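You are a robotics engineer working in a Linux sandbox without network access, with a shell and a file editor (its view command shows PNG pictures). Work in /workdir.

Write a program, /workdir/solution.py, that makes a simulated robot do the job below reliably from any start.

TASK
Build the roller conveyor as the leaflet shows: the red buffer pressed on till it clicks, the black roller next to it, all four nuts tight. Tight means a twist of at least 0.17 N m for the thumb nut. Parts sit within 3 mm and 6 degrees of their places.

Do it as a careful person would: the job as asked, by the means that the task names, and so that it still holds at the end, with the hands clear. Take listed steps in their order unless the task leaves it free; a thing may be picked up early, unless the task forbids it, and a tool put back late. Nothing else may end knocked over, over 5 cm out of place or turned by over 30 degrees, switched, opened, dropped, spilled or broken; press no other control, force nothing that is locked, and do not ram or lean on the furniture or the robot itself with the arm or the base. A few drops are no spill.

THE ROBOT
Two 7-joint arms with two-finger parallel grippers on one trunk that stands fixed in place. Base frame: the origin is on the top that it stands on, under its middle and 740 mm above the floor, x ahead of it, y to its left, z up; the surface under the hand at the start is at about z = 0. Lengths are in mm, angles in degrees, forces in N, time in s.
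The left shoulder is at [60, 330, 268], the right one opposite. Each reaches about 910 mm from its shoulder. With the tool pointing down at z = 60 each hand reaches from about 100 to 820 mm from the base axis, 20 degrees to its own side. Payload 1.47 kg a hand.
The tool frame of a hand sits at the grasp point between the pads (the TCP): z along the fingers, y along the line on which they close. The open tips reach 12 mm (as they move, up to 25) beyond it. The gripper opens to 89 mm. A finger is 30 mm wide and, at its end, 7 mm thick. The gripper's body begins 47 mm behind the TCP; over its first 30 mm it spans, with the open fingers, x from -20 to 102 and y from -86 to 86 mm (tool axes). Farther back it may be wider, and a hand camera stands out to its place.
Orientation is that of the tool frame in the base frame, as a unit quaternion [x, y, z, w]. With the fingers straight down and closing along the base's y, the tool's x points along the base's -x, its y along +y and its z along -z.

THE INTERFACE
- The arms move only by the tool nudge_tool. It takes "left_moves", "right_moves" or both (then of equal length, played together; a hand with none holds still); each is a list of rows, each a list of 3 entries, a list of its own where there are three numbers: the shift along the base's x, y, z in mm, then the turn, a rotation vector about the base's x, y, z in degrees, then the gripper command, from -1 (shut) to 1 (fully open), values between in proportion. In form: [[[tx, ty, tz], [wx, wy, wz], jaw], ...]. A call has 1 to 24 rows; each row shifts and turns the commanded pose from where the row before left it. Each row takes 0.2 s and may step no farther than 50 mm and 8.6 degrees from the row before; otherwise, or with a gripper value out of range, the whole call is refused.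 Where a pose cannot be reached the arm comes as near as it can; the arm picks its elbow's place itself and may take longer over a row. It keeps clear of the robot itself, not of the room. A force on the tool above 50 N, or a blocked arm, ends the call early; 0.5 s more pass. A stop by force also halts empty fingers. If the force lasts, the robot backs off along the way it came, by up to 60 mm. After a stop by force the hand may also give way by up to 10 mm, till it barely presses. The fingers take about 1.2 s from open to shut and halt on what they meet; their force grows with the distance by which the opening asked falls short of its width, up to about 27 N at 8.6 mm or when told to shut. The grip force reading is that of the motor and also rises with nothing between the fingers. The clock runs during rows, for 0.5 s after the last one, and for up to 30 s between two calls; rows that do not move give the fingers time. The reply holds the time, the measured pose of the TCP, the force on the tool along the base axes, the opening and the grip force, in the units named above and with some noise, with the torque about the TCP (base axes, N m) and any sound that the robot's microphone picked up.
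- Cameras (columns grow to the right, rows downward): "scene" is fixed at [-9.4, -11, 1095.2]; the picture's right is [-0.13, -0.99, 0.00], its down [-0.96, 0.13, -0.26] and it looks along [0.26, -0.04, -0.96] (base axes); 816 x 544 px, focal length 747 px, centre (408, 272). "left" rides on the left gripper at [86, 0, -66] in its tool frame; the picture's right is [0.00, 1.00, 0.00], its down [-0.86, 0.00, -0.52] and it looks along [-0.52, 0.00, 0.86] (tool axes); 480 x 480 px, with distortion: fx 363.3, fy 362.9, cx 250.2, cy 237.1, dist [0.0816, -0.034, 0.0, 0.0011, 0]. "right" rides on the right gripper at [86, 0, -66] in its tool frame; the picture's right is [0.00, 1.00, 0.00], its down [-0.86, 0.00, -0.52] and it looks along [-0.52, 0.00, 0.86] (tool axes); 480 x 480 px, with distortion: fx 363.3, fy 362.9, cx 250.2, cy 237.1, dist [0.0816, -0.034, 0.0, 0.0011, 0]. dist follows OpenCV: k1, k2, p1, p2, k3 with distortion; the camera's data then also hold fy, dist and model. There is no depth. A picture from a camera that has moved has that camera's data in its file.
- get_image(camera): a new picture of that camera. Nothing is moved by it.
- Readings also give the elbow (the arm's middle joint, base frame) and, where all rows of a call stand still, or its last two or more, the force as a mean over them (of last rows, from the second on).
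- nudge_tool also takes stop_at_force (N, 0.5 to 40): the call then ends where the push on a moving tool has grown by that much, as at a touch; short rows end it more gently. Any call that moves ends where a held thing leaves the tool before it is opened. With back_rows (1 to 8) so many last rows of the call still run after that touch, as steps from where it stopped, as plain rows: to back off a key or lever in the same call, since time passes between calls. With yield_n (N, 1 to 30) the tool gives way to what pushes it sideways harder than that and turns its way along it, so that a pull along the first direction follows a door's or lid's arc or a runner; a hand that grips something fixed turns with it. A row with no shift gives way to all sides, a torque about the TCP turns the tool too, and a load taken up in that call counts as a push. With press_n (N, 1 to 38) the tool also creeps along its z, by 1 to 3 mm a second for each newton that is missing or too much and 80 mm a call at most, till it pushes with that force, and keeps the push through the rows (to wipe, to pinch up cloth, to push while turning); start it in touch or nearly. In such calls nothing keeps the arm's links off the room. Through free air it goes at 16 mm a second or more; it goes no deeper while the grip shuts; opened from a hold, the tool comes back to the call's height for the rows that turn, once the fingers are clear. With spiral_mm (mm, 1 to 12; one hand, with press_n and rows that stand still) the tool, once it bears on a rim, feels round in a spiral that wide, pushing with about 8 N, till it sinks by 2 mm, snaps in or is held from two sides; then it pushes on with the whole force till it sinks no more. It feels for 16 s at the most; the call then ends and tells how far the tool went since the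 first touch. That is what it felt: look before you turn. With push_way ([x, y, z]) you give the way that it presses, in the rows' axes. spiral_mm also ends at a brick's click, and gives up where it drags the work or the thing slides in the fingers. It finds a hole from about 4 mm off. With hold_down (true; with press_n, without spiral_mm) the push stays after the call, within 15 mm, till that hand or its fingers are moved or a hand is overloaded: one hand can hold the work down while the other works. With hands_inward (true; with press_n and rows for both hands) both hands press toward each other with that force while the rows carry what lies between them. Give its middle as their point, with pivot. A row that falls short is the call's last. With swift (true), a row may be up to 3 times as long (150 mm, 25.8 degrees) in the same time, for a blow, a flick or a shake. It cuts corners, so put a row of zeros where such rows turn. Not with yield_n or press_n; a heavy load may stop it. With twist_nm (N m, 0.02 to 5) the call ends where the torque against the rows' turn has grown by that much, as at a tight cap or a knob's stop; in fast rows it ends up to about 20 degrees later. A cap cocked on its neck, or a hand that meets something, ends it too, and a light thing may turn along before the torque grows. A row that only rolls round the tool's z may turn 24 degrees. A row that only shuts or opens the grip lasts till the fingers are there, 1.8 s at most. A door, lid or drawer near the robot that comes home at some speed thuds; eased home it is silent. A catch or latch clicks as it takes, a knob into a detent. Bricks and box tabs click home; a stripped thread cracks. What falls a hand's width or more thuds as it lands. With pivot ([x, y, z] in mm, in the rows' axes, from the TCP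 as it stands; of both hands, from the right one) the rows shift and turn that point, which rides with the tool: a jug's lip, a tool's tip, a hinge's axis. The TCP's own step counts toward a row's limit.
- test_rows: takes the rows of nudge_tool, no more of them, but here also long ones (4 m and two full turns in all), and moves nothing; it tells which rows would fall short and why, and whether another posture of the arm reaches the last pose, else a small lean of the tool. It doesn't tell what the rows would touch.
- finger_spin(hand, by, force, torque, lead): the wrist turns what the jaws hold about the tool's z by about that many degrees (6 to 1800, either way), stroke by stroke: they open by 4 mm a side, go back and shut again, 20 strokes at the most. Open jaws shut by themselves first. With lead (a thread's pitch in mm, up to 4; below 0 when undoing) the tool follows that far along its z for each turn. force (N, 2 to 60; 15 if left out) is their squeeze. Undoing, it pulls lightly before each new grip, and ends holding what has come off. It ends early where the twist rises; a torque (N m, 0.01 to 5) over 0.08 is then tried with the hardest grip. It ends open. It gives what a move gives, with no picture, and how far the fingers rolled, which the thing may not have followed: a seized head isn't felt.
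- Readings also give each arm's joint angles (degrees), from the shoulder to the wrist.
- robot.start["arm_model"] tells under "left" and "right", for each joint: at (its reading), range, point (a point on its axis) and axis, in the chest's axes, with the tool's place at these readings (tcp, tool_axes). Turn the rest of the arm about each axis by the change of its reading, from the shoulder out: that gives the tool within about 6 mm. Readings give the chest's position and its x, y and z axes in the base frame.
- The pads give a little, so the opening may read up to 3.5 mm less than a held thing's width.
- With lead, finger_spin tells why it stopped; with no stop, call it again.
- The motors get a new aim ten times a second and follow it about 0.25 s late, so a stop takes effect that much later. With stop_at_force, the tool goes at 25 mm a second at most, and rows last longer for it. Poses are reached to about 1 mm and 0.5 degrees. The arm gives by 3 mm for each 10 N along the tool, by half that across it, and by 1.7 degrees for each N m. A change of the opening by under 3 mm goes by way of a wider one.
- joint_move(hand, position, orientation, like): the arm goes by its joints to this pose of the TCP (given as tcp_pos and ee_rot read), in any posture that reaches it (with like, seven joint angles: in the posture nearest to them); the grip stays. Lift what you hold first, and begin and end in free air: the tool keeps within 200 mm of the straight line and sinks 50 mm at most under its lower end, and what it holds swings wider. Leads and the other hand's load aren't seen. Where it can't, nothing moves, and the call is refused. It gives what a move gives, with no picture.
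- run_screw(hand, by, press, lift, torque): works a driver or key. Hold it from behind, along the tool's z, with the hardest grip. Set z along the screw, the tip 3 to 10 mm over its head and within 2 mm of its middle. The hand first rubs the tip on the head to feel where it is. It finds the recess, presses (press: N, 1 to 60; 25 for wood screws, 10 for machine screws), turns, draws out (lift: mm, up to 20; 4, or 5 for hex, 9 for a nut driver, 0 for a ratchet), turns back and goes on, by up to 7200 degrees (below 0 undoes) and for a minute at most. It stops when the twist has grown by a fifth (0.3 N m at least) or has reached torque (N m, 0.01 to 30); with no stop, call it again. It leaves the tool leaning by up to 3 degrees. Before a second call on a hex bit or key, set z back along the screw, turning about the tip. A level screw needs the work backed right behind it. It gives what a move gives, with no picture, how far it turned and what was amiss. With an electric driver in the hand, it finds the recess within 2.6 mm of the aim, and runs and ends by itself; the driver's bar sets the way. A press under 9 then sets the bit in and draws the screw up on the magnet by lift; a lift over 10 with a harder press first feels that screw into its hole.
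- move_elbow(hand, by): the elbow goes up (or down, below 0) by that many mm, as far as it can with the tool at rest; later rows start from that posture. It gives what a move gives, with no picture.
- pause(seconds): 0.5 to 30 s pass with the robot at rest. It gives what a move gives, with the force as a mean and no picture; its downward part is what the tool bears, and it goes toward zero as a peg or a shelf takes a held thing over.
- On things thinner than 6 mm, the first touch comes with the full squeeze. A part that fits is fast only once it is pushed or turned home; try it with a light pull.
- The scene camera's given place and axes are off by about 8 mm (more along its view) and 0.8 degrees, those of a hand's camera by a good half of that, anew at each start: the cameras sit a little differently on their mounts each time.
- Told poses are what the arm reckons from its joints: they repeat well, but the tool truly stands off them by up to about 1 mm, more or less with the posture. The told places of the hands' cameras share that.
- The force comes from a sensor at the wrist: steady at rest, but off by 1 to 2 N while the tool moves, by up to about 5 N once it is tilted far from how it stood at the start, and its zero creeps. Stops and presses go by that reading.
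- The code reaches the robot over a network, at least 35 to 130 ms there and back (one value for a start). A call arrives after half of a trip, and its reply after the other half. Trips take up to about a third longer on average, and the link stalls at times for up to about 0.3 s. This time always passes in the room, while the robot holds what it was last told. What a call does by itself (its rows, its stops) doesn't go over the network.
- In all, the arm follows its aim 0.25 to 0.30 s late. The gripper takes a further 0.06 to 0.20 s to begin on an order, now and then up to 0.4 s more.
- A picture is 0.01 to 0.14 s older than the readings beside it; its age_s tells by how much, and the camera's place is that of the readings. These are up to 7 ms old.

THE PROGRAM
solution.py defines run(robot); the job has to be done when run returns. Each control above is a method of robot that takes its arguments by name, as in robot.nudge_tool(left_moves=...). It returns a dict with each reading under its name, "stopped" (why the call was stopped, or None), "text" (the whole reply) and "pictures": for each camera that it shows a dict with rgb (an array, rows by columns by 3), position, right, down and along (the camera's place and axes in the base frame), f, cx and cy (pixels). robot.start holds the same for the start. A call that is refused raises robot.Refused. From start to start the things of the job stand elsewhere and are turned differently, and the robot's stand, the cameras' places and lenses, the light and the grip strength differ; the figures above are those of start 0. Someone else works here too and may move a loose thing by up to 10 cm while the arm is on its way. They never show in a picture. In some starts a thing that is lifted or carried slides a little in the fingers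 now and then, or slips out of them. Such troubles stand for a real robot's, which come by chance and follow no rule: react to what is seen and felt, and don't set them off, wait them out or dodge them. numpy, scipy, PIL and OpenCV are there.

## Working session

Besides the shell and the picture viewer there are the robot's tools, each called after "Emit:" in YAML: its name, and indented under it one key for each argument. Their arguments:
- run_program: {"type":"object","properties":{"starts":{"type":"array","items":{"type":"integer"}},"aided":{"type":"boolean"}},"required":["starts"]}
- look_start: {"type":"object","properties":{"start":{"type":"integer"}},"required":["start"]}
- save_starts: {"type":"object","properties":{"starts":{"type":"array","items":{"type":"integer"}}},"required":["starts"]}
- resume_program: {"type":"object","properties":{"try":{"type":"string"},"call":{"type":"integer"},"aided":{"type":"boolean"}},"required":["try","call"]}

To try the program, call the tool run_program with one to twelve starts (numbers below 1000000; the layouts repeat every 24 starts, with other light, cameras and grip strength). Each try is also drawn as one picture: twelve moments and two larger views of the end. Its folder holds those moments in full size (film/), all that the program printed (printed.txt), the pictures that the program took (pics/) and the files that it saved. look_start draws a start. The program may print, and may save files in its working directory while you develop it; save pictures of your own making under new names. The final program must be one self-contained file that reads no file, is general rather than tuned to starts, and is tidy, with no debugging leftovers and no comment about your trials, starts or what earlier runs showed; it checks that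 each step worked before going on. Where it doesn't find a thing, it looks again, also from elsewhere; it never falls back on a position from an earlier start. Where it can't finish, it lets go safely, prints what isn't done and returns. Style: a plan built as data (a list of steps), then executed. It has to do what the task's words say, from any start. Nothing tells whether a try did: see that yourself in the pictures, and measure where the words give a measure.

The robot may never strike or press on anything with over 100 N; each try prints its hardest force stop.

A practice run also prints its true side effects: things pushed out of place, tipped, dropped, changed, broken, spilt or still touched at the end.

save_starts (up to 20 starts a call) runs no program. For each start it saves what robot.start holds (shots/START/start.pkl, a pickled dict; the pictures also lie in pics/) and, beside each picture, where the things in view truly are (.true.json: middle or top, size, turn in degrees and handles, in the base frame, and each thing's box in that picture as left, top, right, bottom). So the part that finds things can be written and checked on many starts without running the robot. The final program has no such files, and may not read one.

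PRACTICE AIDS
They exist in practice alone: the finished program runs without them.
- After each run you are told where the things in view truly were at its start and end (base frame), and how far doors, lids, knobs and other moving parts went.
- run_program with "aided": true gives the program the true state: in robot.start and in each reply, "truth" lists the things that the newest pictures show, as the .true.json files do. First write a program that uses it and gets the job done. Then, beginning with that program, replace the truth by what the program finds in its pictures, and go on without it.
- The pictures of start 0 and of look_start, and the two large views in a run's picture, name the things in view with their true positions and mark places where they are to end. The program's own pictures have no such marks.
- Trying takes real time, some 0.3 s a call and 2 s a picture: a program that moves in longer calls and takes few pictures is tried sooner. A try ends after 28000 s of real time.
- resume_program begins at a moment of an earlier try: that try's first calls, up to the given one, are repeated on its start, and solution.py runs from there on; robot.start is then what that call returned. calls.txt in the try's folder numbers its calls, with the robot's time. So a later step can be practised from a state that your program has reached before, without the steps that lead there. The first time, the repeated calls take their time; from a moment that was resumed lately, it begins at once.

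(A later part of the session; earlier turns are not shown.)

```bash
cd /workdir; wc -l src/*.py; cat dev/config.txt; ls dev runs | head -100
```

```text
  150 src/a_geometry.py
  272 src/b_vision.py
  258 src/c_shapes.py
  242 src/d_finding.py
  183 src/e_arm.py
  147 src/f_grasps.py
  484 src/g_builder.py
   70 src/h_plan.py
 1806 total
dict()
dev:
ba.py
ba2.py
build.sh
cal_004_start0_left.npy
cal_004_start0_right.npy
cal_004_start3_left.npy
config.txt
core0.py
core1.py
dv.py
e1.py
e2.py
e3.py
e4.py
e5.py
e6.py
e7.py
e8.py
ed.py
ex.py
explib.py
grid.py
inject.py
lay.py
ld.py
lint.py
m1.py
m2.py
main.py
main017.py
mont.py
mounts.pkl
o.sh
p.out
reach.py
rec.py
ri.py
rs.py
sh.py
t1.py
t2.py
t3.py
t4.py
t5.py
t6.py
t7.py
tr.py

runs:
003_start0
004_start0
004_start3
004_start5
005_start0
006_start0
007_start0
008_start7
009_start21
010_start21
011_start21
012_start21
013_start21
014_start21
015_start1
015_start10
015_start11
015_start13
015_start17
015_start18
015_start2
015_start23
015_start4
015_start6
015_start7
015_start8
016_start18
016_start7
017_start26
017_start31
017_start34
017_start37
017_start42
017_start44
018_start26
018_start31
018_start34
018_start37
018_start42
018_start44
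019_start1
019_start11
019_start2
019_start4
019_start6
019_start8
```

```bash
cd /workdir; cat src/a_*.py src/b_*.py
```

```text
"""Builds the roller conveyor that the leaflet shows, with two arms and their hand cameras.

Lengths are in mm, angles in degrees and forces in N. Poses are 4 x 4 matrices.
"""
import math
import re
from collections import Counter
from dataclasses import dataclass
from itertools import dropwhile, islice, product
from typing import Callable, NamedTuple

import cv2
import numpy as np
from scipy import ndimage
from scipy.spatial import KDTree
from scipy.spatial.transform import Rotation


# ---------------------------------------------------------------------------------------------
# Poses
# ---------------------------------------------------------------------------------------------

def frame(position=(0, 0, 0), turn=(0, 0, 0)):
    """The pose with this position and this rotation vector."""
    pose = np.eye(4)
    pose[:3, :3] = cv2.Rodrigues(np.radians(np.asarray(turn, float)))[0]
    pose[:3, 3] = position
    return pose


def level(x, y, z, yaw=0.0):
    return frame((x, y, z), (0, 0, yaw))


def shifted(pose, shift):
    return frame(shift) @ pose


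def nudged(pose, shift, turn):
    """A pose shifted, and turned about its own origin, both in base axes."""
    return frame(pose[:3, 3] + shift, turn) @ shifted(pose, -pose[:3, 3])


def raised(pose, height):
    return shifted(pose, (0, 0, height))


def backed(tool, way):
    return tool @ frame((0, 0, -way))


def at_height(pose, height):
    return raised(pose, height - pose[2, 3])


def inverse(pose):
    return np.linalg.inv(pose)


def apply(pose, points):
    return np.asarray(points, float) @ pose[:3, :3].T + pose[:3, 3]


def turn_between(start, end):
    """The rotation vector, in base axes, that turns one pose into the other."""
    return Rotation.from_matrix(end[:3, :3] @ start[:3, :3].T).as_rotvec(degrees=True)


def yaw_of(pose):
    """The heading of a pose's x axis, read from its y axis so that a lean doesn't matter."""
    return math.degrees(math.atan2(-pose[0, 1], pose[1, 1]))


def wrapped(angle, period=360.0):
    return (angle + period / 2) % period - period / 2


def distance(a, b):
    """The distance between two poses as seen from above."""
    return float(np.linalg.norm(a[:2, 3] - b[:2, 3]))


def unit(vectors):
    vectors = np.asarray(vectors, float)
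    return vectors / np.maximum(np.linalg.norm(vectors, axis=-1, keepdims=True), 1e-9)


def tool_pose(position, yaw, lean=0.0):
    """The tool pointing down. At yaw 0 its camera looks ahead; a lean lifts the camera's side."""
    return frame(position, (0, 0, yaw)) @ frame(turn=(0, 180 + lean, 0))


# ---------------------------------------------------------------------------------------------
# The gripper
# ---------------------------------------------------------------------------------------------

FULL_OPENING = 89.0
TIP_REACH = 24.5
CAMERA_TILT = 31.15
CAMERA_ON_TOOL = frame((86.4, 0, -66), (0, 0, 90)) @ frame(turn=(-CAMERA_TILT, 0, 0))
# A finger with its links, as slabs: half width, thickness, and from where to where behind the tip.
FINGER = ((15, 7, 0, 6.5), (15, 14.5, 6.5, 40), (17, 21, 40, 47), (19, 27, 47, 52), (19, 34, 52, 57),
          (19, 41, 57, 60), (19, 47, 60, 63), (19, 53, 63, 100))
PALM_AND_WRIST = (((-24, -46, -200), (30, 46, -46)), ((-42, -50, -300), (42, 50, -77)),
                  ((0, -20, -100), (102, 20, -47)))


def overhead(x, y, height, yaw):
    """The tool's pose at which its camera looks straight down from a point."""
    tool = tool_pose((0, 0, 0), yaw, CAMERA_TILT)
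    return shifted(tool, (x, y, height) - (tool @ CAMERA_ON_TOOL)[:3, 3])


def tip_reach(opening):
    """How far the finger tips, which swing on links, reach beyond the TCP."""
    return TIP_REACH - 55 + math.sqrt(55 ** 2 - (opening / 2 - 9) ** 2)


def finger_boxes(opening):
    """Boxes (lowest corner, highest corner) in the tool frame that enclose both fingers."""
    inner, tip = opening / 2, tip_reach(opening)
    boxes = []
    for half_width, thickness, start, end in FINGER:
        boxes.append(((-half_width, inner, tip - end), (half_width, inner + thickness, tip - start)))
        boxes.append(((-half_width, -inner - thickness, tip - end), (half_width, -inner, tip - start)))
    return np.array(boxes, float)


def hand_boxes(opening):
    return np.vstack([finger_boxes(opening), PALM_AND_WRIST])


def lowest(tool, opening):
    """The height of the hand's lowest point."""
    heights = hand_boxes(opening) * tool[2, :3]
    return float(tool[2, 3] + heights.min(1).sum(1).min())


def clearance(tool, opening, obstacles):
    """The least distance from the hand, as it goes forward to a pose, to obstacle points."""
    points = apply(inverse(tool), obstacles[np.linalg.norm(obstacles[:, :2] - tool[:2, 3], axis=1) < 300])
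    points = points[(np.abs(points[:, :2]) < (125, opening / 2 + 75)).all(1)]
    least = 20.0
    for low, high in hand_boxes(opening):
        outside = np.maximum(np.maximum(low - points, points - high), 0)
        outside[:, 2] *= points[:, 2] > high[2]
        least = np.linalg.norm(outside, axis=1).min(initial=least)
    return float(least)


# ---------------------------------------------------------------------------------------------
# Pictures
# ---------------------------------------------------------------------------------------------

SURFACE_STEP = 4.0  # how far apart the points are that stand for a thing's surface
FAR = np.float32(1e4)


def sample(image, pixels):
    pixels = np.asarray(pixels, np.float32)
    rows = pixels.reshape(len(pixels), -1, 2)
    values = cv2.remap(image, rows[..., 0], rows[..., 1], cv2.INTER_CUBIC, borderMode=cv2.BORDER_REPLICATE)
    return values.reshape(pixels.shape[:-1] + image.shape[2:])


def balanced(rgb):
    """The picture scaled so that its grey areas, mostly the table top, read 1 in each channel."""
    rgb = np.asarray(rgb, np.float32)
    pixels = cv2.blur(rgb, (5, 5))[::4, ::4].reshape(-1, 3)
    grey = pixels[(np.ptp(pixels, axis=1) < 0.25 * pixels.max(1)) & (pixels.max(1) > 45)]
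    return rgb / np.median(grey if len(grey) > 200 else pixels + 1, axis=0)


def hsv(rgb):
    return cv2.cvtColor(np.maximum(rgb, 0).reshape(-1, 1, 3), cv2.COLOR_RGB2HSV).reshape(rgb.shape)


def hue_within(least, most, saturation, value=0.0):
    def coloured(hsv):
        in_range = wrapped(hsv[..., 0] - least - 180) + 180 < most - least
        return in_range & (hsv[..., 1] > saturation) & (hsv[..., 2] > value)
    return coloured


def grey_within(least, most):
    def coloured(hsv):
        return (hsv[..., 1] * hsv[..., 2] < 0.12 + 0.25 * hsv[..., 2]) & (least < hsv[..., 2]) & (hsv[..., 2] < most)
    return coloured


TABLE_GREY = grey_within(0.72, 1.25)


class View:
    """A hand camera's picture, with the tool's pose and the camera's place on the tool."""

    def __init__(self, picture, tcp, opening, mount):
        self.rgb = balanced(picture["rgb"])
        self.hsv = hsv(self.rgb)
        self.opening = opening
        self.focal = np.array([picture["f"], picture.get("fy", picture["f"])])
        self.centre = np.array([picture["cx"], picture["cy"]])
        self.distortion = np.array(picture.get("dist", np.zeros(5)), float)
        axes = Rotation.from_matrix(np.array([picture[k] for k in ("right", "down", "along")]).T)
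        self.tool = frame(tcp)
        self.tool[:3, :3] = axes.as_matrix() @ CAMERA_ON_TOOL[:3, :3].T
        self.remount(mount)
        self.ranges, self.novel = np.full(self.rgb.shape[:2], FAR), np.ones(self.rgb.shape[:2], np.float32)

    def remount(self, mount):
        self.camera = self.tool @ mount
        self.eye = self.camera[:3, 3]
        self.fingers = finger_boxes(self.opening) - mount[:3, 3]

    def project(self, points):
        local = (np.asarray(points, float) - self.eye) @ self.camera[:3, :3]
        depth = np.maximum(local[..., 2], 1e-3)
        x, y = local[..., 0] / depth, local[..., 1] / depth
        k1, k2, p1, p2, k3 = self.distortion
        r2 = np.minimum(x * x + y * y, 1.5)
        x, y = np.clip(x, -9, 9), np.clip(y, -9, 9)
        radial = 1 + r2 * (k1 + r2 * (k2 + r2 * k3))
        return np.stack([x * radial + 2 * p1 * x * y + p2 * (r2 + 2 * x * x),
                         y * radial + p1 * (r2 + 2 * y * y) + 2 * p2 * x * y], -1) * self.focal + self.centre

    def frames(self, points):
        """Which points lie inside the picture and not behind a finger."""
        column, row = self.project(points).reshape(-1, 2).T
        inside = (column > 3) & (column < self.rgb.shape[1] - 4) & (row > 3) & (row < self.rgb.shape[0] - 4)
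        rays = self.tool[:3, :3].T @ (points - self.eye).reshape(-1, 3).T + 1e-9
        low, high = (self.fingers[..., None] / rays).swapaxes(0, 1)
        enter, leave = np.minimum(low, high).max(1), np.maximum(low, high).min(1)
        return (inside & ((enter > leave) | (enter > 1) | (leave < 0)).all(0)).reshape(points.shape[:-1])

    def cells(self, points):
        pixels = np.clip(self.project(points).round().astype(int), 0, np.array(self.rgb.shape[1::-1]) - 1)
        return pixels[..., 1], pixels[..., 0]

    def shows(self, points):
        """Which points are in view, and not behind a known thing either."""
        return self.frames(points) & (np.linalg.norm(points - self.eye, axis=-1) < self.ranges[self.cells(points)] + 6)

    def discount(self, things):
        """Notes how far off known things are at each pixel. Pixels that show them, or the bare table, aren't novel."""
        self.ranges, self.novel = np.full_like(self.ranges, FAR), np.ones_like(self.novel)
        for thing in things:
            points = thing.points[self.frames(thing.points)]
            if len(points):
                ranges, image = np.linalg.norm(points - self.eye, axis=1), np.full_like(self.ranges, FAR)
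                np.minimum.at(image, self.cells(points), ranges)
                size = int(SURFACE_STEP * self.focal[0] / np.percentile(ranges, 10) + 1) | 1
                image = cv2.erode(image, np.ones((size, size)))
                self.ranges = np.minimum(self.ranges, image)
                self.novel[(image < FAR) & thing.kind.coloured(self.hsv)] = 0
        self.novel[(self.ranges == FAR) & TABLE_GREY(self.hsv)] = 0.25


class TopView:
    """What a view shows of a level plane over an area: rows go along x, columns along y."""

    def __init__(self, view, height, step, area):
        reach = 1.7 * (view.eye[2] - height)
        self.step = step
        self.corner = np.maximum(area[0], view.eye[:2] - reach)
        end = np.maximum(np.minimum(area[1], view.eye[:2] + reach), self.corner + 20 * step)
        x, y = np.meshgrid(*(np.arange(a, b, step) for a, b in zip(self.corner, end)), indexing="ij")
        points = np.stack([x, y, np.full_like(x, height)], -1)
        blur, pixels = max(0.4 * step * view.focal[0] / (view.eye[2] - height), 0.6), view.project(points)
        self.rgb = sample(cv2.GaussianBlur(view.rgb, (0, 0), blur), pixels)
        self.novel = sample(cv2.GaussianBlur(view.novel, (0, 0), blur), pixels)
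        self.shown = cv2.resize(view.frames(points[::3, ::3]).astype(np.float32), x.shape[::-1])

    def edge_directions(self):
        """For each cell, the cosine and sine of twice the direction of its edge, faded where that is faint."""
        dx, dy = (cv2.Sobel(self.rgb, -1, i, 1 - i, scale=1 / 8) for i in (0, 1))
        xx, yy, xy = ((a * b).mean(2) for a, b in ((dx, dx), (dy, dy), (dx, dy)))
        weight = cv2.erode(self.shown, np.ones((3, 3))) / (xx + yy + 0.03 ** 2)
        return (xx - yy) * weight, 2 * xy * weight

    def stamp(self, points, values):
        """A kernel that holds values at points, which are given relative to its middle."""
        half = math.ceil(np.abs(points[:, :2]).max() / self.step)
        kernel = np.zeros((2 * half + 1, 2 * half + 1), np.float32)
        np.add.at(kernel, tuple(np.round(points[:, :2] / self.step).astype(int).T + half), values)
        return kernel

    def gather(self, image, points, values=1.0):
        """For each cell, the weighted mean of an image at points round it."""
        return cv2.filter2D(image, -1, self.stamp(points, values / len(points)), borderType=cv2.BORDER_CONSTANT)

    def peaks(self, response, least, apart):
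        """The cells where a response has a local peak, the highest first."""
        highest = ndimage.maximum_filter(response, int(2 * apart / self.step) | 1)
        cells = np.argwhere((response >= highest) & (response > least))
        return sorted(map(tuple, cells), key=lambda cell: -response[cell])


# ---------------------------------------------------------------------------------------------
# Fitting an outline to a picture
# ---------------------------------------------------------------------------------------------

# How the colour inside an edge differs from the one outside it, as weights of red, green and blue.
LIGHTER, DARKER = (0.33, 0.33, 0.33), (-0.33, -0.33, -0.33)
BLUER, REDDER, YELLOWER, BROWNER = (-0.7, 0, 0.7), (0.5, -0.8, 0), (0.35, 0.35, -0.7), (0.6, 0, -0.6)
DIFFERENT = (0, 0, 0)
LEAST_CONTRAST = 0.025


class Edges(NamedTuple):
    """Points on the outline of a thing, in its own frame."""
    points: np.ndarray
    along: np.ndarray
    outward: np.ndarray
    contrast: np.ndarray


def joined(pieces):
    return Edges(*(np.vstack(column) for column in zip(*pieces)))


def moved(pose, edges):
    turn = pose[:3, :3].T
    return Edges(apply(pose, edges.points), edges.along @ turn, edges.outward @ turn, edges.contrast)


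def line(start, end, outward, contrast, spacing=2.0, margin=1.5):
    start, end = np.asarray(start, float), np.asarray(end, float)
    length = np.linalg.norm(end - start)
    steps = np.linspace(margin, length - margin, max(2, round((length - 2 * margin) / spacing) + 1))
    along = unit(end - start)
    return Edges(start + steps[:, None] * along,
                 *(np.tile(np.asarray(v, float), (len(steps), 1)) for v in (along, outward, contrast)))


def arc(centre, radius, contrast, middle=0.0, span=360.0, spacing=1.2):
    """Part of a circle round the z axis, which spans so many degrees about a heading."""
    count = max(4, round(math.radians(span) * radius / spacing))
    angles = np.radians(middle + span * ((np.arange(count) + 0.5) / count - 0.5))
    outward = np.stack([np.cos(angles), np.sin(angles), 0 * angles], 1)
    return Edges(np.asarray(centre) + radius * outward, np.cross((0, 0, 1), outward), outward,
                 np.tile(np.asarray(contrast, float), (count, 1)))


class Matches(NamedTuple):
    """Outline points, each with the nearest fitting edge in a view."""
    view: View
    points: np.ndarray
    pixels: np.ndarray
    normals: np.ndarray
    lengthwise: np.ndarray
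    found: np.ndarray


def misses_of(matches, pose):
    """By how many pixels the outline points of a thing at a pose miss their edges."""
    return np.concatenate([
        np.where(m.found, ((m.view.project(apply(pose, m.points)) - m.pixels) * m.normals).sum(1), 99.0)
        for m in matches])


def match_edges(view, pose, outline, reach):
    """Searches across the outline, so many pixels either way, for the strongest edge."""
    own = outline(apply(inverse(pose), view.eye))
    own = Edges(*(column[view.shows(apply(pose, own.points))] for column in own))
    if len(own.points) < 12:
        return None
    edges = moved(pose, own)
    pixels = view.project(edges.points)
    along = unit(view.project(edges.points + 0.1 * edges.along) - pixels)
    normals = along[:, ::-1] * (1, -1)
    outward = view.project(edges.points + 0.1 * edges.outward) - pixels
    normals *= np.where((normals * outward).sum(1) < 0, -1, 1)[:, None]

    steps = np.arange(-reach - 2, reach + 2.1, 0.5)
    across = pixels[:, None] + normals[:, None] * steps[:, None]
    profile = sum(sample(view.rgb, across + side * along[:, None]) for side in (-1.2, 0, 1.2)) / 3
    slope = -2 * ndimage.gaussian_filter1d(profile, 1.6, axis=1, order=1, mode="nearest")
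    strength = np.where(edges.contrast.any(1)[:, None], (slope * edges.contrast[:, None]).sum(2),
                        np.linalg.norm(slope, axis=2) * 0.5)
    peak = (strength[:, 3:-3] >= strength[:, 2:-4]) & (strength[:, 3:-3] >= strength[:, 4:-2])
    preferred = strength[:, 3:-3] * peak / (1 + (steps[3:-3] / reach) ** 2)
    best = preferred.argmax(1) + 3
    before, at, after = (strength[np.arange(len(best)), best + k] for k in (-1, 0, 1))
    found = (preferred.max(1) > 0) & (at > LEAST_CONTRAST)
    offset = steps[best] + 0.25 * (before - after) / np.minimum(before - 2 * at + after, -1e-9)
    pixels = pixels + normals * np.where(found, offset, 0)[:, None]
    return Matches(view, own.points, pixels, normals, np.abs(own.along[:, 0]) > 0.7, found)


def solve(misses, values, spread, noise):
    """Robust least squares. Each value is drawn to zero as befits its spread; a spread of 0 fixes it."""
    values, spread = np.array(values, float), np.asarray(spread, float)
    free = np.flatnonzero(spread)
    for _ in range(3):
        now = misses(values)
        slopes = np.stack([(misses(values + 1e-3 * np.eye(len(values))[i]) - now) / 1e-3 for i in free], 1)
        weights = 1 / (noise ** 2 + now ** 2) / (1 + (now / (3 * noise)) ** 2)
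        pull = spread[free] ** -2.0
        values[free] -= np.linalg.solve(slopes.T @ (slopes * weights[:, None]) + np.diag(pull),
                                        slopes.T @ (weights * now) + pull * values[free])
    return values


def fit(views, guess, outline, spread, reaches, axes):
    """Shifts and turns a guess, along and about some axes, till its outline lies on the views' edges.

    Gives the pose and the share of points on an edge: of the lengthwise or of the others, whichever is less.
    """
    def posed(change):
        return nudged(guess, axes[:3, :3] @ change[:3], axes[:3, :3] @ change[3:])

    change = np.zeros(6)
    for reach in reaches:
        matches = list(filter(None, (match_edges(view, posed(change), outline, reach) for view in views)))
        if not matches:
            return guess, 0.0
        change = solve(lambda c: misses_of(matches, posed(c)), change, spread, max(reach / 4, 0.4))
    close = np.abs(misses_of(matches, posed(change))) < 1.2
    lengthwise = np.concatenate([found.lengthwise for found in matches])
    return posed(change), min(close[group].sum() / (group.sum() + 2) for group in (lengthwise, ~lengthwise))
```

```bash
cd /workdir; cat src/c_*.py
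```

```text
# ---------------------------------------------------------------------------------------------
# Shapes. An outline is a function of where the eye is in the thing's own frame.
# ---------------------------------------------------------------------------------------------

class Surface(NamedTuple):
    points: np.ndarray
    normals: np.ndarray


def together(*surfaces):
    return Surface(*(np.vstack(column) for column in zip(*surfaces)))


def box_surface(low, high):
    grids = [np.linspace(a, b, math.ceil((b - a) / SURFACE_STEP) + 1) for a, b in zip(low, high)]
    faces = []
    for axis, end in np.ndindex(3, 2):
        face = [grid[[-end]] if i == axis else grid for i, grid in enumerate(grids)]
        points = np.stack(np.meshgrid(*face), -1).reshape(-1, 3)
        faces.append(Surface(points, np.tile(np.eye(3)[axis] * (2 * end - 1), (len(points), 1))))
    return together(*faces)


def polygon(corners, height, contrast, spacing=2.0):
    """The sides of a level polygon whose corners run anticlockwise."""
    corners = [np.array([*corner, height], float) for corner in corners]
    return [line(a, b, np.cross(unit(b - a), (0, 0, 1)), contrast, spacing)
            for a, b in zip(corners, corners[1:] + corners[:1])]


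def rectangle(x0, x1, y0, y1, height, contrast, spacing=2.0):
    return polygon(((x0, y0), (x1, y0), (x1, y1), (x0, y1)), height, contrast, spacing)


def silhouette(low, high, contrast, eye, spacing=3.0):
    """The edges of a box that lie between a face towards the eye and one turned away."""
    axes, bounds, sides = np.eye(3), np.array([low, high], float), []
    for axis, i, j in np.ndindex(3, 2, 2):
        a, b = (axis + 1) % 3, (axis + 2) % 3
        corner = bounds[i, a] * axes[a] + bounds[j, b] * axes[b]
        normals = (2 * i - 1) * axes[a], (2 * j - 1) * axes[b]
        if (normals[0] @ (eye - corner) > 0) != (normals[1] @ (eye - corner) > 0):
            sides.append(line(*(corner + np.outer(bounds[:, axis], axes[axis])), sum(normals), contrast, spacing))
    return sides


class Turned:
    """A turned part, given by its rings (height, radius) along its axis, and the holes in its ends."""

    def __init__(self, rings, contrast, holes=(0, 0), axis=np.eye(4)):
        self.rings, self.contrast, self.holes, self.axis = np.array(rings, float), contrast, holes, axis
        self.profile = np.vstack([(rings[0][0], 0), rings, (rings[-1][0], 0)])
        self.slopes = unit(np.diff(self.profile, axis=0) * (1, -1))

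    def normals(self, face, outward):
        return outward * self.slopes[face, 0] + (0, 0, self.slopes[face, 1])

    def outline(self, eye):
        eye = apply(inverse(self.axis), eye)
        pieces = [self.rim(index, eye) for index in range(len(self.rings))]
        pieces += [side for face in range(1, len(self.rings)) for side in self.flanks(face, eye)]
        for hole, (height, _), sign in zip(self.holes, self.rings[[0, -1]], (-1, 1)):
            if hole and sign * (eye[2] - height) > 0.3 * np.linalg.norm(eye):
                pieces.append(arc((0, 0, height), hole, DARKER))
        edges = joined(pieces)
        rays = edges.points[:, None] + unit(eye - edges.points)[:, None] * np.geomspace(0.5, 60, 14)[:, None]
        radius = np.interp(rays[..., 2], *self.rings.T, left=0, right=0)
        hidden = (np.linalg.norm(rays[..., :2], axis=2) < radius - 0.15).any(1)
        return moved(self.axis, Edges(*(column[~hidden] for column in edges)))

    def rim(self, index, eye):
        """What shows of a ring: it is a silhouette where one face next to it is in view, a crease where both are."""
        circle = arc((0, 0, self.rings[index, 0]), self.rings[index, 1], self.contrast)
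        normals = [self.normals(face, circle.outward) for face in (index, index + 1)]
        below, above = ((normal * (eye - circle.points)).sum(1) > 0 for normal in normals)
        convex = np.linalg.det(self.slopes[index:index + 2]) > 0
        contrast = np.where((below & above)[:, None], DIFFERENT, circle.contrast)
        edges = Edges(circle.points, circle.along, unit(sum(normals)), contrast)
        return Edges(*(column[(below | above) & convex] for column in edges))

    def flanks(self, face, eye):
        (z0, r0), (z1, r1) = self.profile[face:face + 2]
        sideways, upward = self.slopes[face]
        reach = sideways * math.hypot(eye[0], eye[1])
        offset = sideways * r0 - upward * (eye[2] - z0)
        if z1 - z0 < 4 or abs(offset) >= 0.95 * reach:
            return []
        angles = math.atan2(eye[1], eye[0]) + np.array([-1, 1]) * math.acos(offset / reach)
        outwards = np.stack([np.cos(angles), np.sin(angles), 0 * angles], 1)
        return [line(r0 * out + (0, 0, z0), r1 * out + (0, 0, z1), out, self.contrast) for out in outwards]

    def surface(self):
        bands = []
        for face, (start, end) in enumerate(zip(self.profile, self.profile[1:])):
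            for height, radius in np.linspace(start, end, math.ceil(math.dist(start, end) / SURFACE_STEP) + 1):
                circle = arc((0, 0, height), max(radius, 0.1), DIFFERENT, spacing=SURFACE_STEP)
                bands.append(Surface(circle.points, self.normals(face, circle.outward)))
        points, normals = together(*bands)
        return Surface(apply(self.axis, points), normals @ self.axis[:3, :3].T)


# ---------------------------------------------------------------------------------------------
# The kit
# ---------------------------------------------------------------------------------------------

PLATE_TOP = 8.0
STUDS = ((-118.0, 46.0), (118.0, 46.0), (-118.0, -46.0), (118.0, -46.0))
STUD_TOP = 86.0
POST, POST_TOP = (122.0, 0.0), 62.0
NOTCHES = (-90.0, -54.0, -18.0, 18.0, 54.0, 90.0)
NOTCH_PROFILE = ((5.2, 11), (3.4, 9), (3.4, 2.2), (-3.4, 2.2), (-3.4, 9), (-5.2, 11))
BAR_HOLES = (118.0, -118.0)
BOARD_TOP, BOARD_HALF, PEG_PITCH, PEG_TOP = 9.0, 73.7, 52.0, 16.0
PEGS = tuple((PEG_PITCH * i, PEG_PITCH * j) for i in (-1, 0, 1) for j in (-1, 0, 1))
CRADLE_FLOOR, CRADLE_AXLES, CRADLE_TOP, CRADLE_HALF, CRADLE_SIDES = 5.0, 18.0, 22.0, 123.0, (-46.0, 46.0)
CRADLE_SLOTS = (-105.0, -63.0, -21.0, 21.0, 63.0, 105.0)
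ROLLER_BODY = 72.8
LEAFLET_HALF, LEAFLET_SLOPE = 210.8, 0.47
ALONG_X = frame(turn=(0, 90, 0))


def plate_outline(eye):
    arrow = ((-40, -4.8), (16, -4.8), (16, -13.8), (40, 0), (16, 13.8), (16, 4.8), (-40, 4.8))
    sides = silhouette((-139.8, -61.8, 1.2), (139.8, 61.8, PLATE_TOP - 1.3), BLUER, eye, 5)
    return joined(polygon(arrow, PLATE_TOP + 0.1, (0.6, 0.3, 0)) + sides)


def notched(half_length, notches, half_notch):
    ends = [-half_length] + [notch + side for notch in notches for side in (-half_notch, half_notch)] + [half_length]
    return list(zip(ends[::2], ends[1::2]))


def bar_holes(half_height, eye):
    shown = abs(eye[2]) > 0.3 * np.linalg.norm(eye)
    return [arc((x, 0, half_height * np.sign(eye[2])), 3.5, DARKER, spacing=0.8) for x in BAR_HOLES if shown]


def rail_outline(eye):
    """The face that is most in view: a side with the notches in it, the plain underside, or the top."""
    if abs(eye[1]) > abs(eye[2]):
        notches = [(x + dx, z) for x in NOTCHES[::-1] for dx, z in NOTCH_PROFILE]
        profile = polygon([(-130, -11), (130, -11), (130, 11), *notches, (-130, 11)], 0, LIGHTER, 3)
        return moved(frame((0, 8 * np.sign(eye[1]), 0), (90, 0, 0)), joined(profile))
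    lands = notched(130.0, NOTCHES if eye[2] > 0 else (), NOTCH_PROFILE[0][0])
    sides = [side for x0, x1 in lands for side in rectangle(x0, x1, -8, 8, 11 * np.sign(eye[2]), LIGHTER, 3)]
    return joined(bar_holes(11, eye) + sides)


def guide_outline(eye):
    return joined(bar_holes(7, eye) + silhouette((-130, -8, -7), (130, 8, 7), YELLOWER, eye))


def cradle_outline(eye):
    lands = [side for x0, x1 in notched(CRADLE_HALF, CRADLE_SLOTS, 5) for y in CRADLE_SIDES
             for side in rectangle(x0, x1, y - 6, y + 6, CRADLE_TOP, DIFFERENT, 4)]
    floor = silhouette((-CRADLE_HALF, -36, 0), (CRADLE_HALF, 36, CRADLE_FLOOR), BROWNER, eye, 1.2)
    return joined(lands + [side for side in floor if side.along[0, 1]])


def board_outline(eye):
    return joined(silhouette((-BOARD_HALF, -BOARD_HALF, 0), (BOARD_HALF, BOARD_HALF, BOARD_TOP), BROWNER, eye))


def leaflet_outline(eye):
    foot = line((-LEAFLET_HALF, 0, 1), (LEAFLET_HALF, 0, 1), (0, -1, 0), LIGHTER, 8)
    return joined([foot] + [line((x, 0, 0), (x, 50 * LEAFLET_SLOPE, 50), (np.sign(x), 0, 0), LIGHTER)
                            for x in (-LEAFLET_HALF, LEAFLET_HALF)])


def leaflet_surface():
    x, z = (grid.ravel() for grid in np.meshgrid(np.linspace(-LEAFLET_HALF, LEAFLET_HALF, 83), np.arange(0, 150, 3)))
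    return Surface(np.stack([x, z * LEAFLET_SLOPE, z], 1), np.tile(unit((0, -1, LEAFLET_SLOPE)), (len(x), 1)))


def pin(x, y, bottom, top, radius):
    return Turned(((bottom, radius), (top, radius)), DIFFERENT, axis=frame((x, y, 0))).surface()


class Rest(NamedTuple):
    """A way for a thing to lie about, and the span of the turns from there on that make it look different."""
    pose: np.ndarray
    span: float


def rests(axis, *heights_and_spans):
    """Rests that follow from the upright one by quarter turns about an axis."""
    return tuple(Rest(frame((0, 0, height), 90 * quarter * np.array(axis)), span)
                 for quarter, (height, span) in enumerate(heights_and_spans))


def upright(height, span):
    return (Rest(frame((0, 0, height)), span),)


@dataclass(frozen=True, eq=False)
class Kind:
    """What a kind of thing looks like, and how it lies about."""
    name: str
    outline: Callable
    surface: Surface
    coloured: Callable
    rests: tuple
    slack: float = 0.0  # how far along its length a fit has to be tried anew

    @classmethod
    def turned(cls, name, shape, *more):
        return cls(name, shape.outline, shape.surface(), *more)


ROLLED, TIPPED = (1, 0, 0), (0, 1, 0)
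WOOD = hue_within(15, 36, 0.3, 0.7)
ROLLER_SHAPE = Turned(((-53, 2.8), (-36.4, 2.8), (-36.4, 8), (-34.4, 9.9), (34.4, 9.9), (36.4, 8), (36.4, 2.8),
                       (53, 2.8)), DIFFERENT, axis=ALONG_X)

PLATE = Kind("base plate", plate_outline,
             together(box_surface((-140, -62, 0), (140, 62, PLATE_TOP)), pin(*POST, PLATE_TOP, POST_TOP, 7),
                      *(pin(*stud, PLATE_TOP, STUD_TOP, 3) for stud in STUDS)),
             hue_within(200, 240, 0.3, 0.7), upright(0, 360))
BOARD = Kind("peg board", board_outline,
             together(box_surface((-BOARD_HALF, -BOARD_HALF, 0), (BOARD_HALF, BOARD_HALF, BOARD_TOP)),
                      *(pin(*peg, BOARD_TOP, PEG_TOP, 2.5) for peg in PEGS)), WOOD, upright(0, 90))
CRADLE = Kind("roller cradle", cradle_outline,
              together(box_surface((-CRADLE_HALF, -52, 0), (CRADLE_HALF, 52, CRADLE_FLOOR)),
                       *(box_surface((-CRADLE_HALF, y - 6, 0), (CRADLE_HALF, y + 6, CRADLE_TOP))
                         for y in CRADLE_SIDES)), WOOD, upright(0, 180), 15)
LEAFLET = Kind("leaflet", leaflet_outline, leaflet_surface(), grey_within(1.1, 9),
               (Rest(level(0, 0, 0, -110), 40),), 30)
SLEEVE = Kind.turned("leg sleeve", Turned(((-14.5, 8.8), (15, 8.8)), DARKER, (3.5, 3.5)), grey_within(0, 1.0),
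                     rests(TIPPED, (15, 0), (9, 180)))
NUT = Kind.turned("thumb nut", Turned(((-8, 8.1), (-3.4, 8.1), (-3.4, 11.5), (7.8, 11.5)), YELLOWER, (4, 4)),
                  hue_within(35, 60, 0.55), rests(TIPPED, (8, 0), (11.7, 360), (8, 0)))
BUFFER = Kind.turned("red buffer", Turned(((-16, 10.9), (12.5, 10.9), (15.7, 8)), REDDER, (4.4, 0)),
                     hue_within(-15, 14, 0.5), rests(TIPPED, (16, 0), (11, 360), (16, 0)))
RAIL = Kind("side rail", rail_outline, box_surface((-130, -8, -11), (130, 8, 11)), grey_within(0.6, 9),
            rests(ROLLED, (11, 180), (8, 360), (11, 180)))
GUIDE = Kind("guide bar", guide_outline, box_surface((-130, -8, -7), (130, 8, 7)), hue_within(36, 60, 0.55),
             rests(ROLLED, (7, 180), (8, 180)))
ROLLER = Kind.turned("steel roller", ROLLER_SHAPE, grey_within(0.7, 9), upright(9.7, 180), 2.5)
BRAKE = Kind.turned("black roller", ROLLER_SHAPE, grey_within(0, 0.7), upright(9.7, 180), 2.5)
BARS, ROLLERS = (RAIL, GUIDE), (ROLLER, BRAKE)
LAYERS = ((NUT,), (GUIDE,), ROLLERS, (RAIL,))  # what can be taken off the conveyor again, from the top down
# The feet of the two arms, and the camera's mast between them.
FEET = Kind("robot's feet", None, together(*(pin(x, y, 0, 80, 60) for x, y in ((60, 330), (60, -330), (0, 0)))),
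            grey_within(0, 9), ())

# How many of each loose thing there are, the large ones first.
KIT = {BOARD: 1, CRADLE: 1, RAIL: 2, GUIDE: 2, ROLLER: 5, BRAKE: 1, BUFFER: 1, NUT: 4, SLEEVE: 4}
# The places in the two holders, each with the parts that it may hold and their poses there.
POCKETS = {BOARD: [{kind: frame((*peg, BOARD_TOP)) @ kind.rests[0].pose for kind in (SLEEVE, NUT, BUFFER)}
                   for peg in PEGS],
           CRADLE: [{kind: level(x, 0, CRADLE_AXLES, 90) for kind in ROLLERS} for x in CRADLE_SLOTS]}
# Level floors that a stray part may lie on: half their length, half their width, and their height.
FLOORS = {PLATE: (140, 62, PLATE_TOP), BOARD: (BOARD_HALF, BOARD_HALF, BOARD_TOP),
          CRADLE: (CRADLE_HALF, 40, CRADLE_FLOOR)}
# About how high a part lies that has fallen on other loose parts, and one that has fallen on the conveyor.
HEAP, DECK = 20.0, 52.0
```

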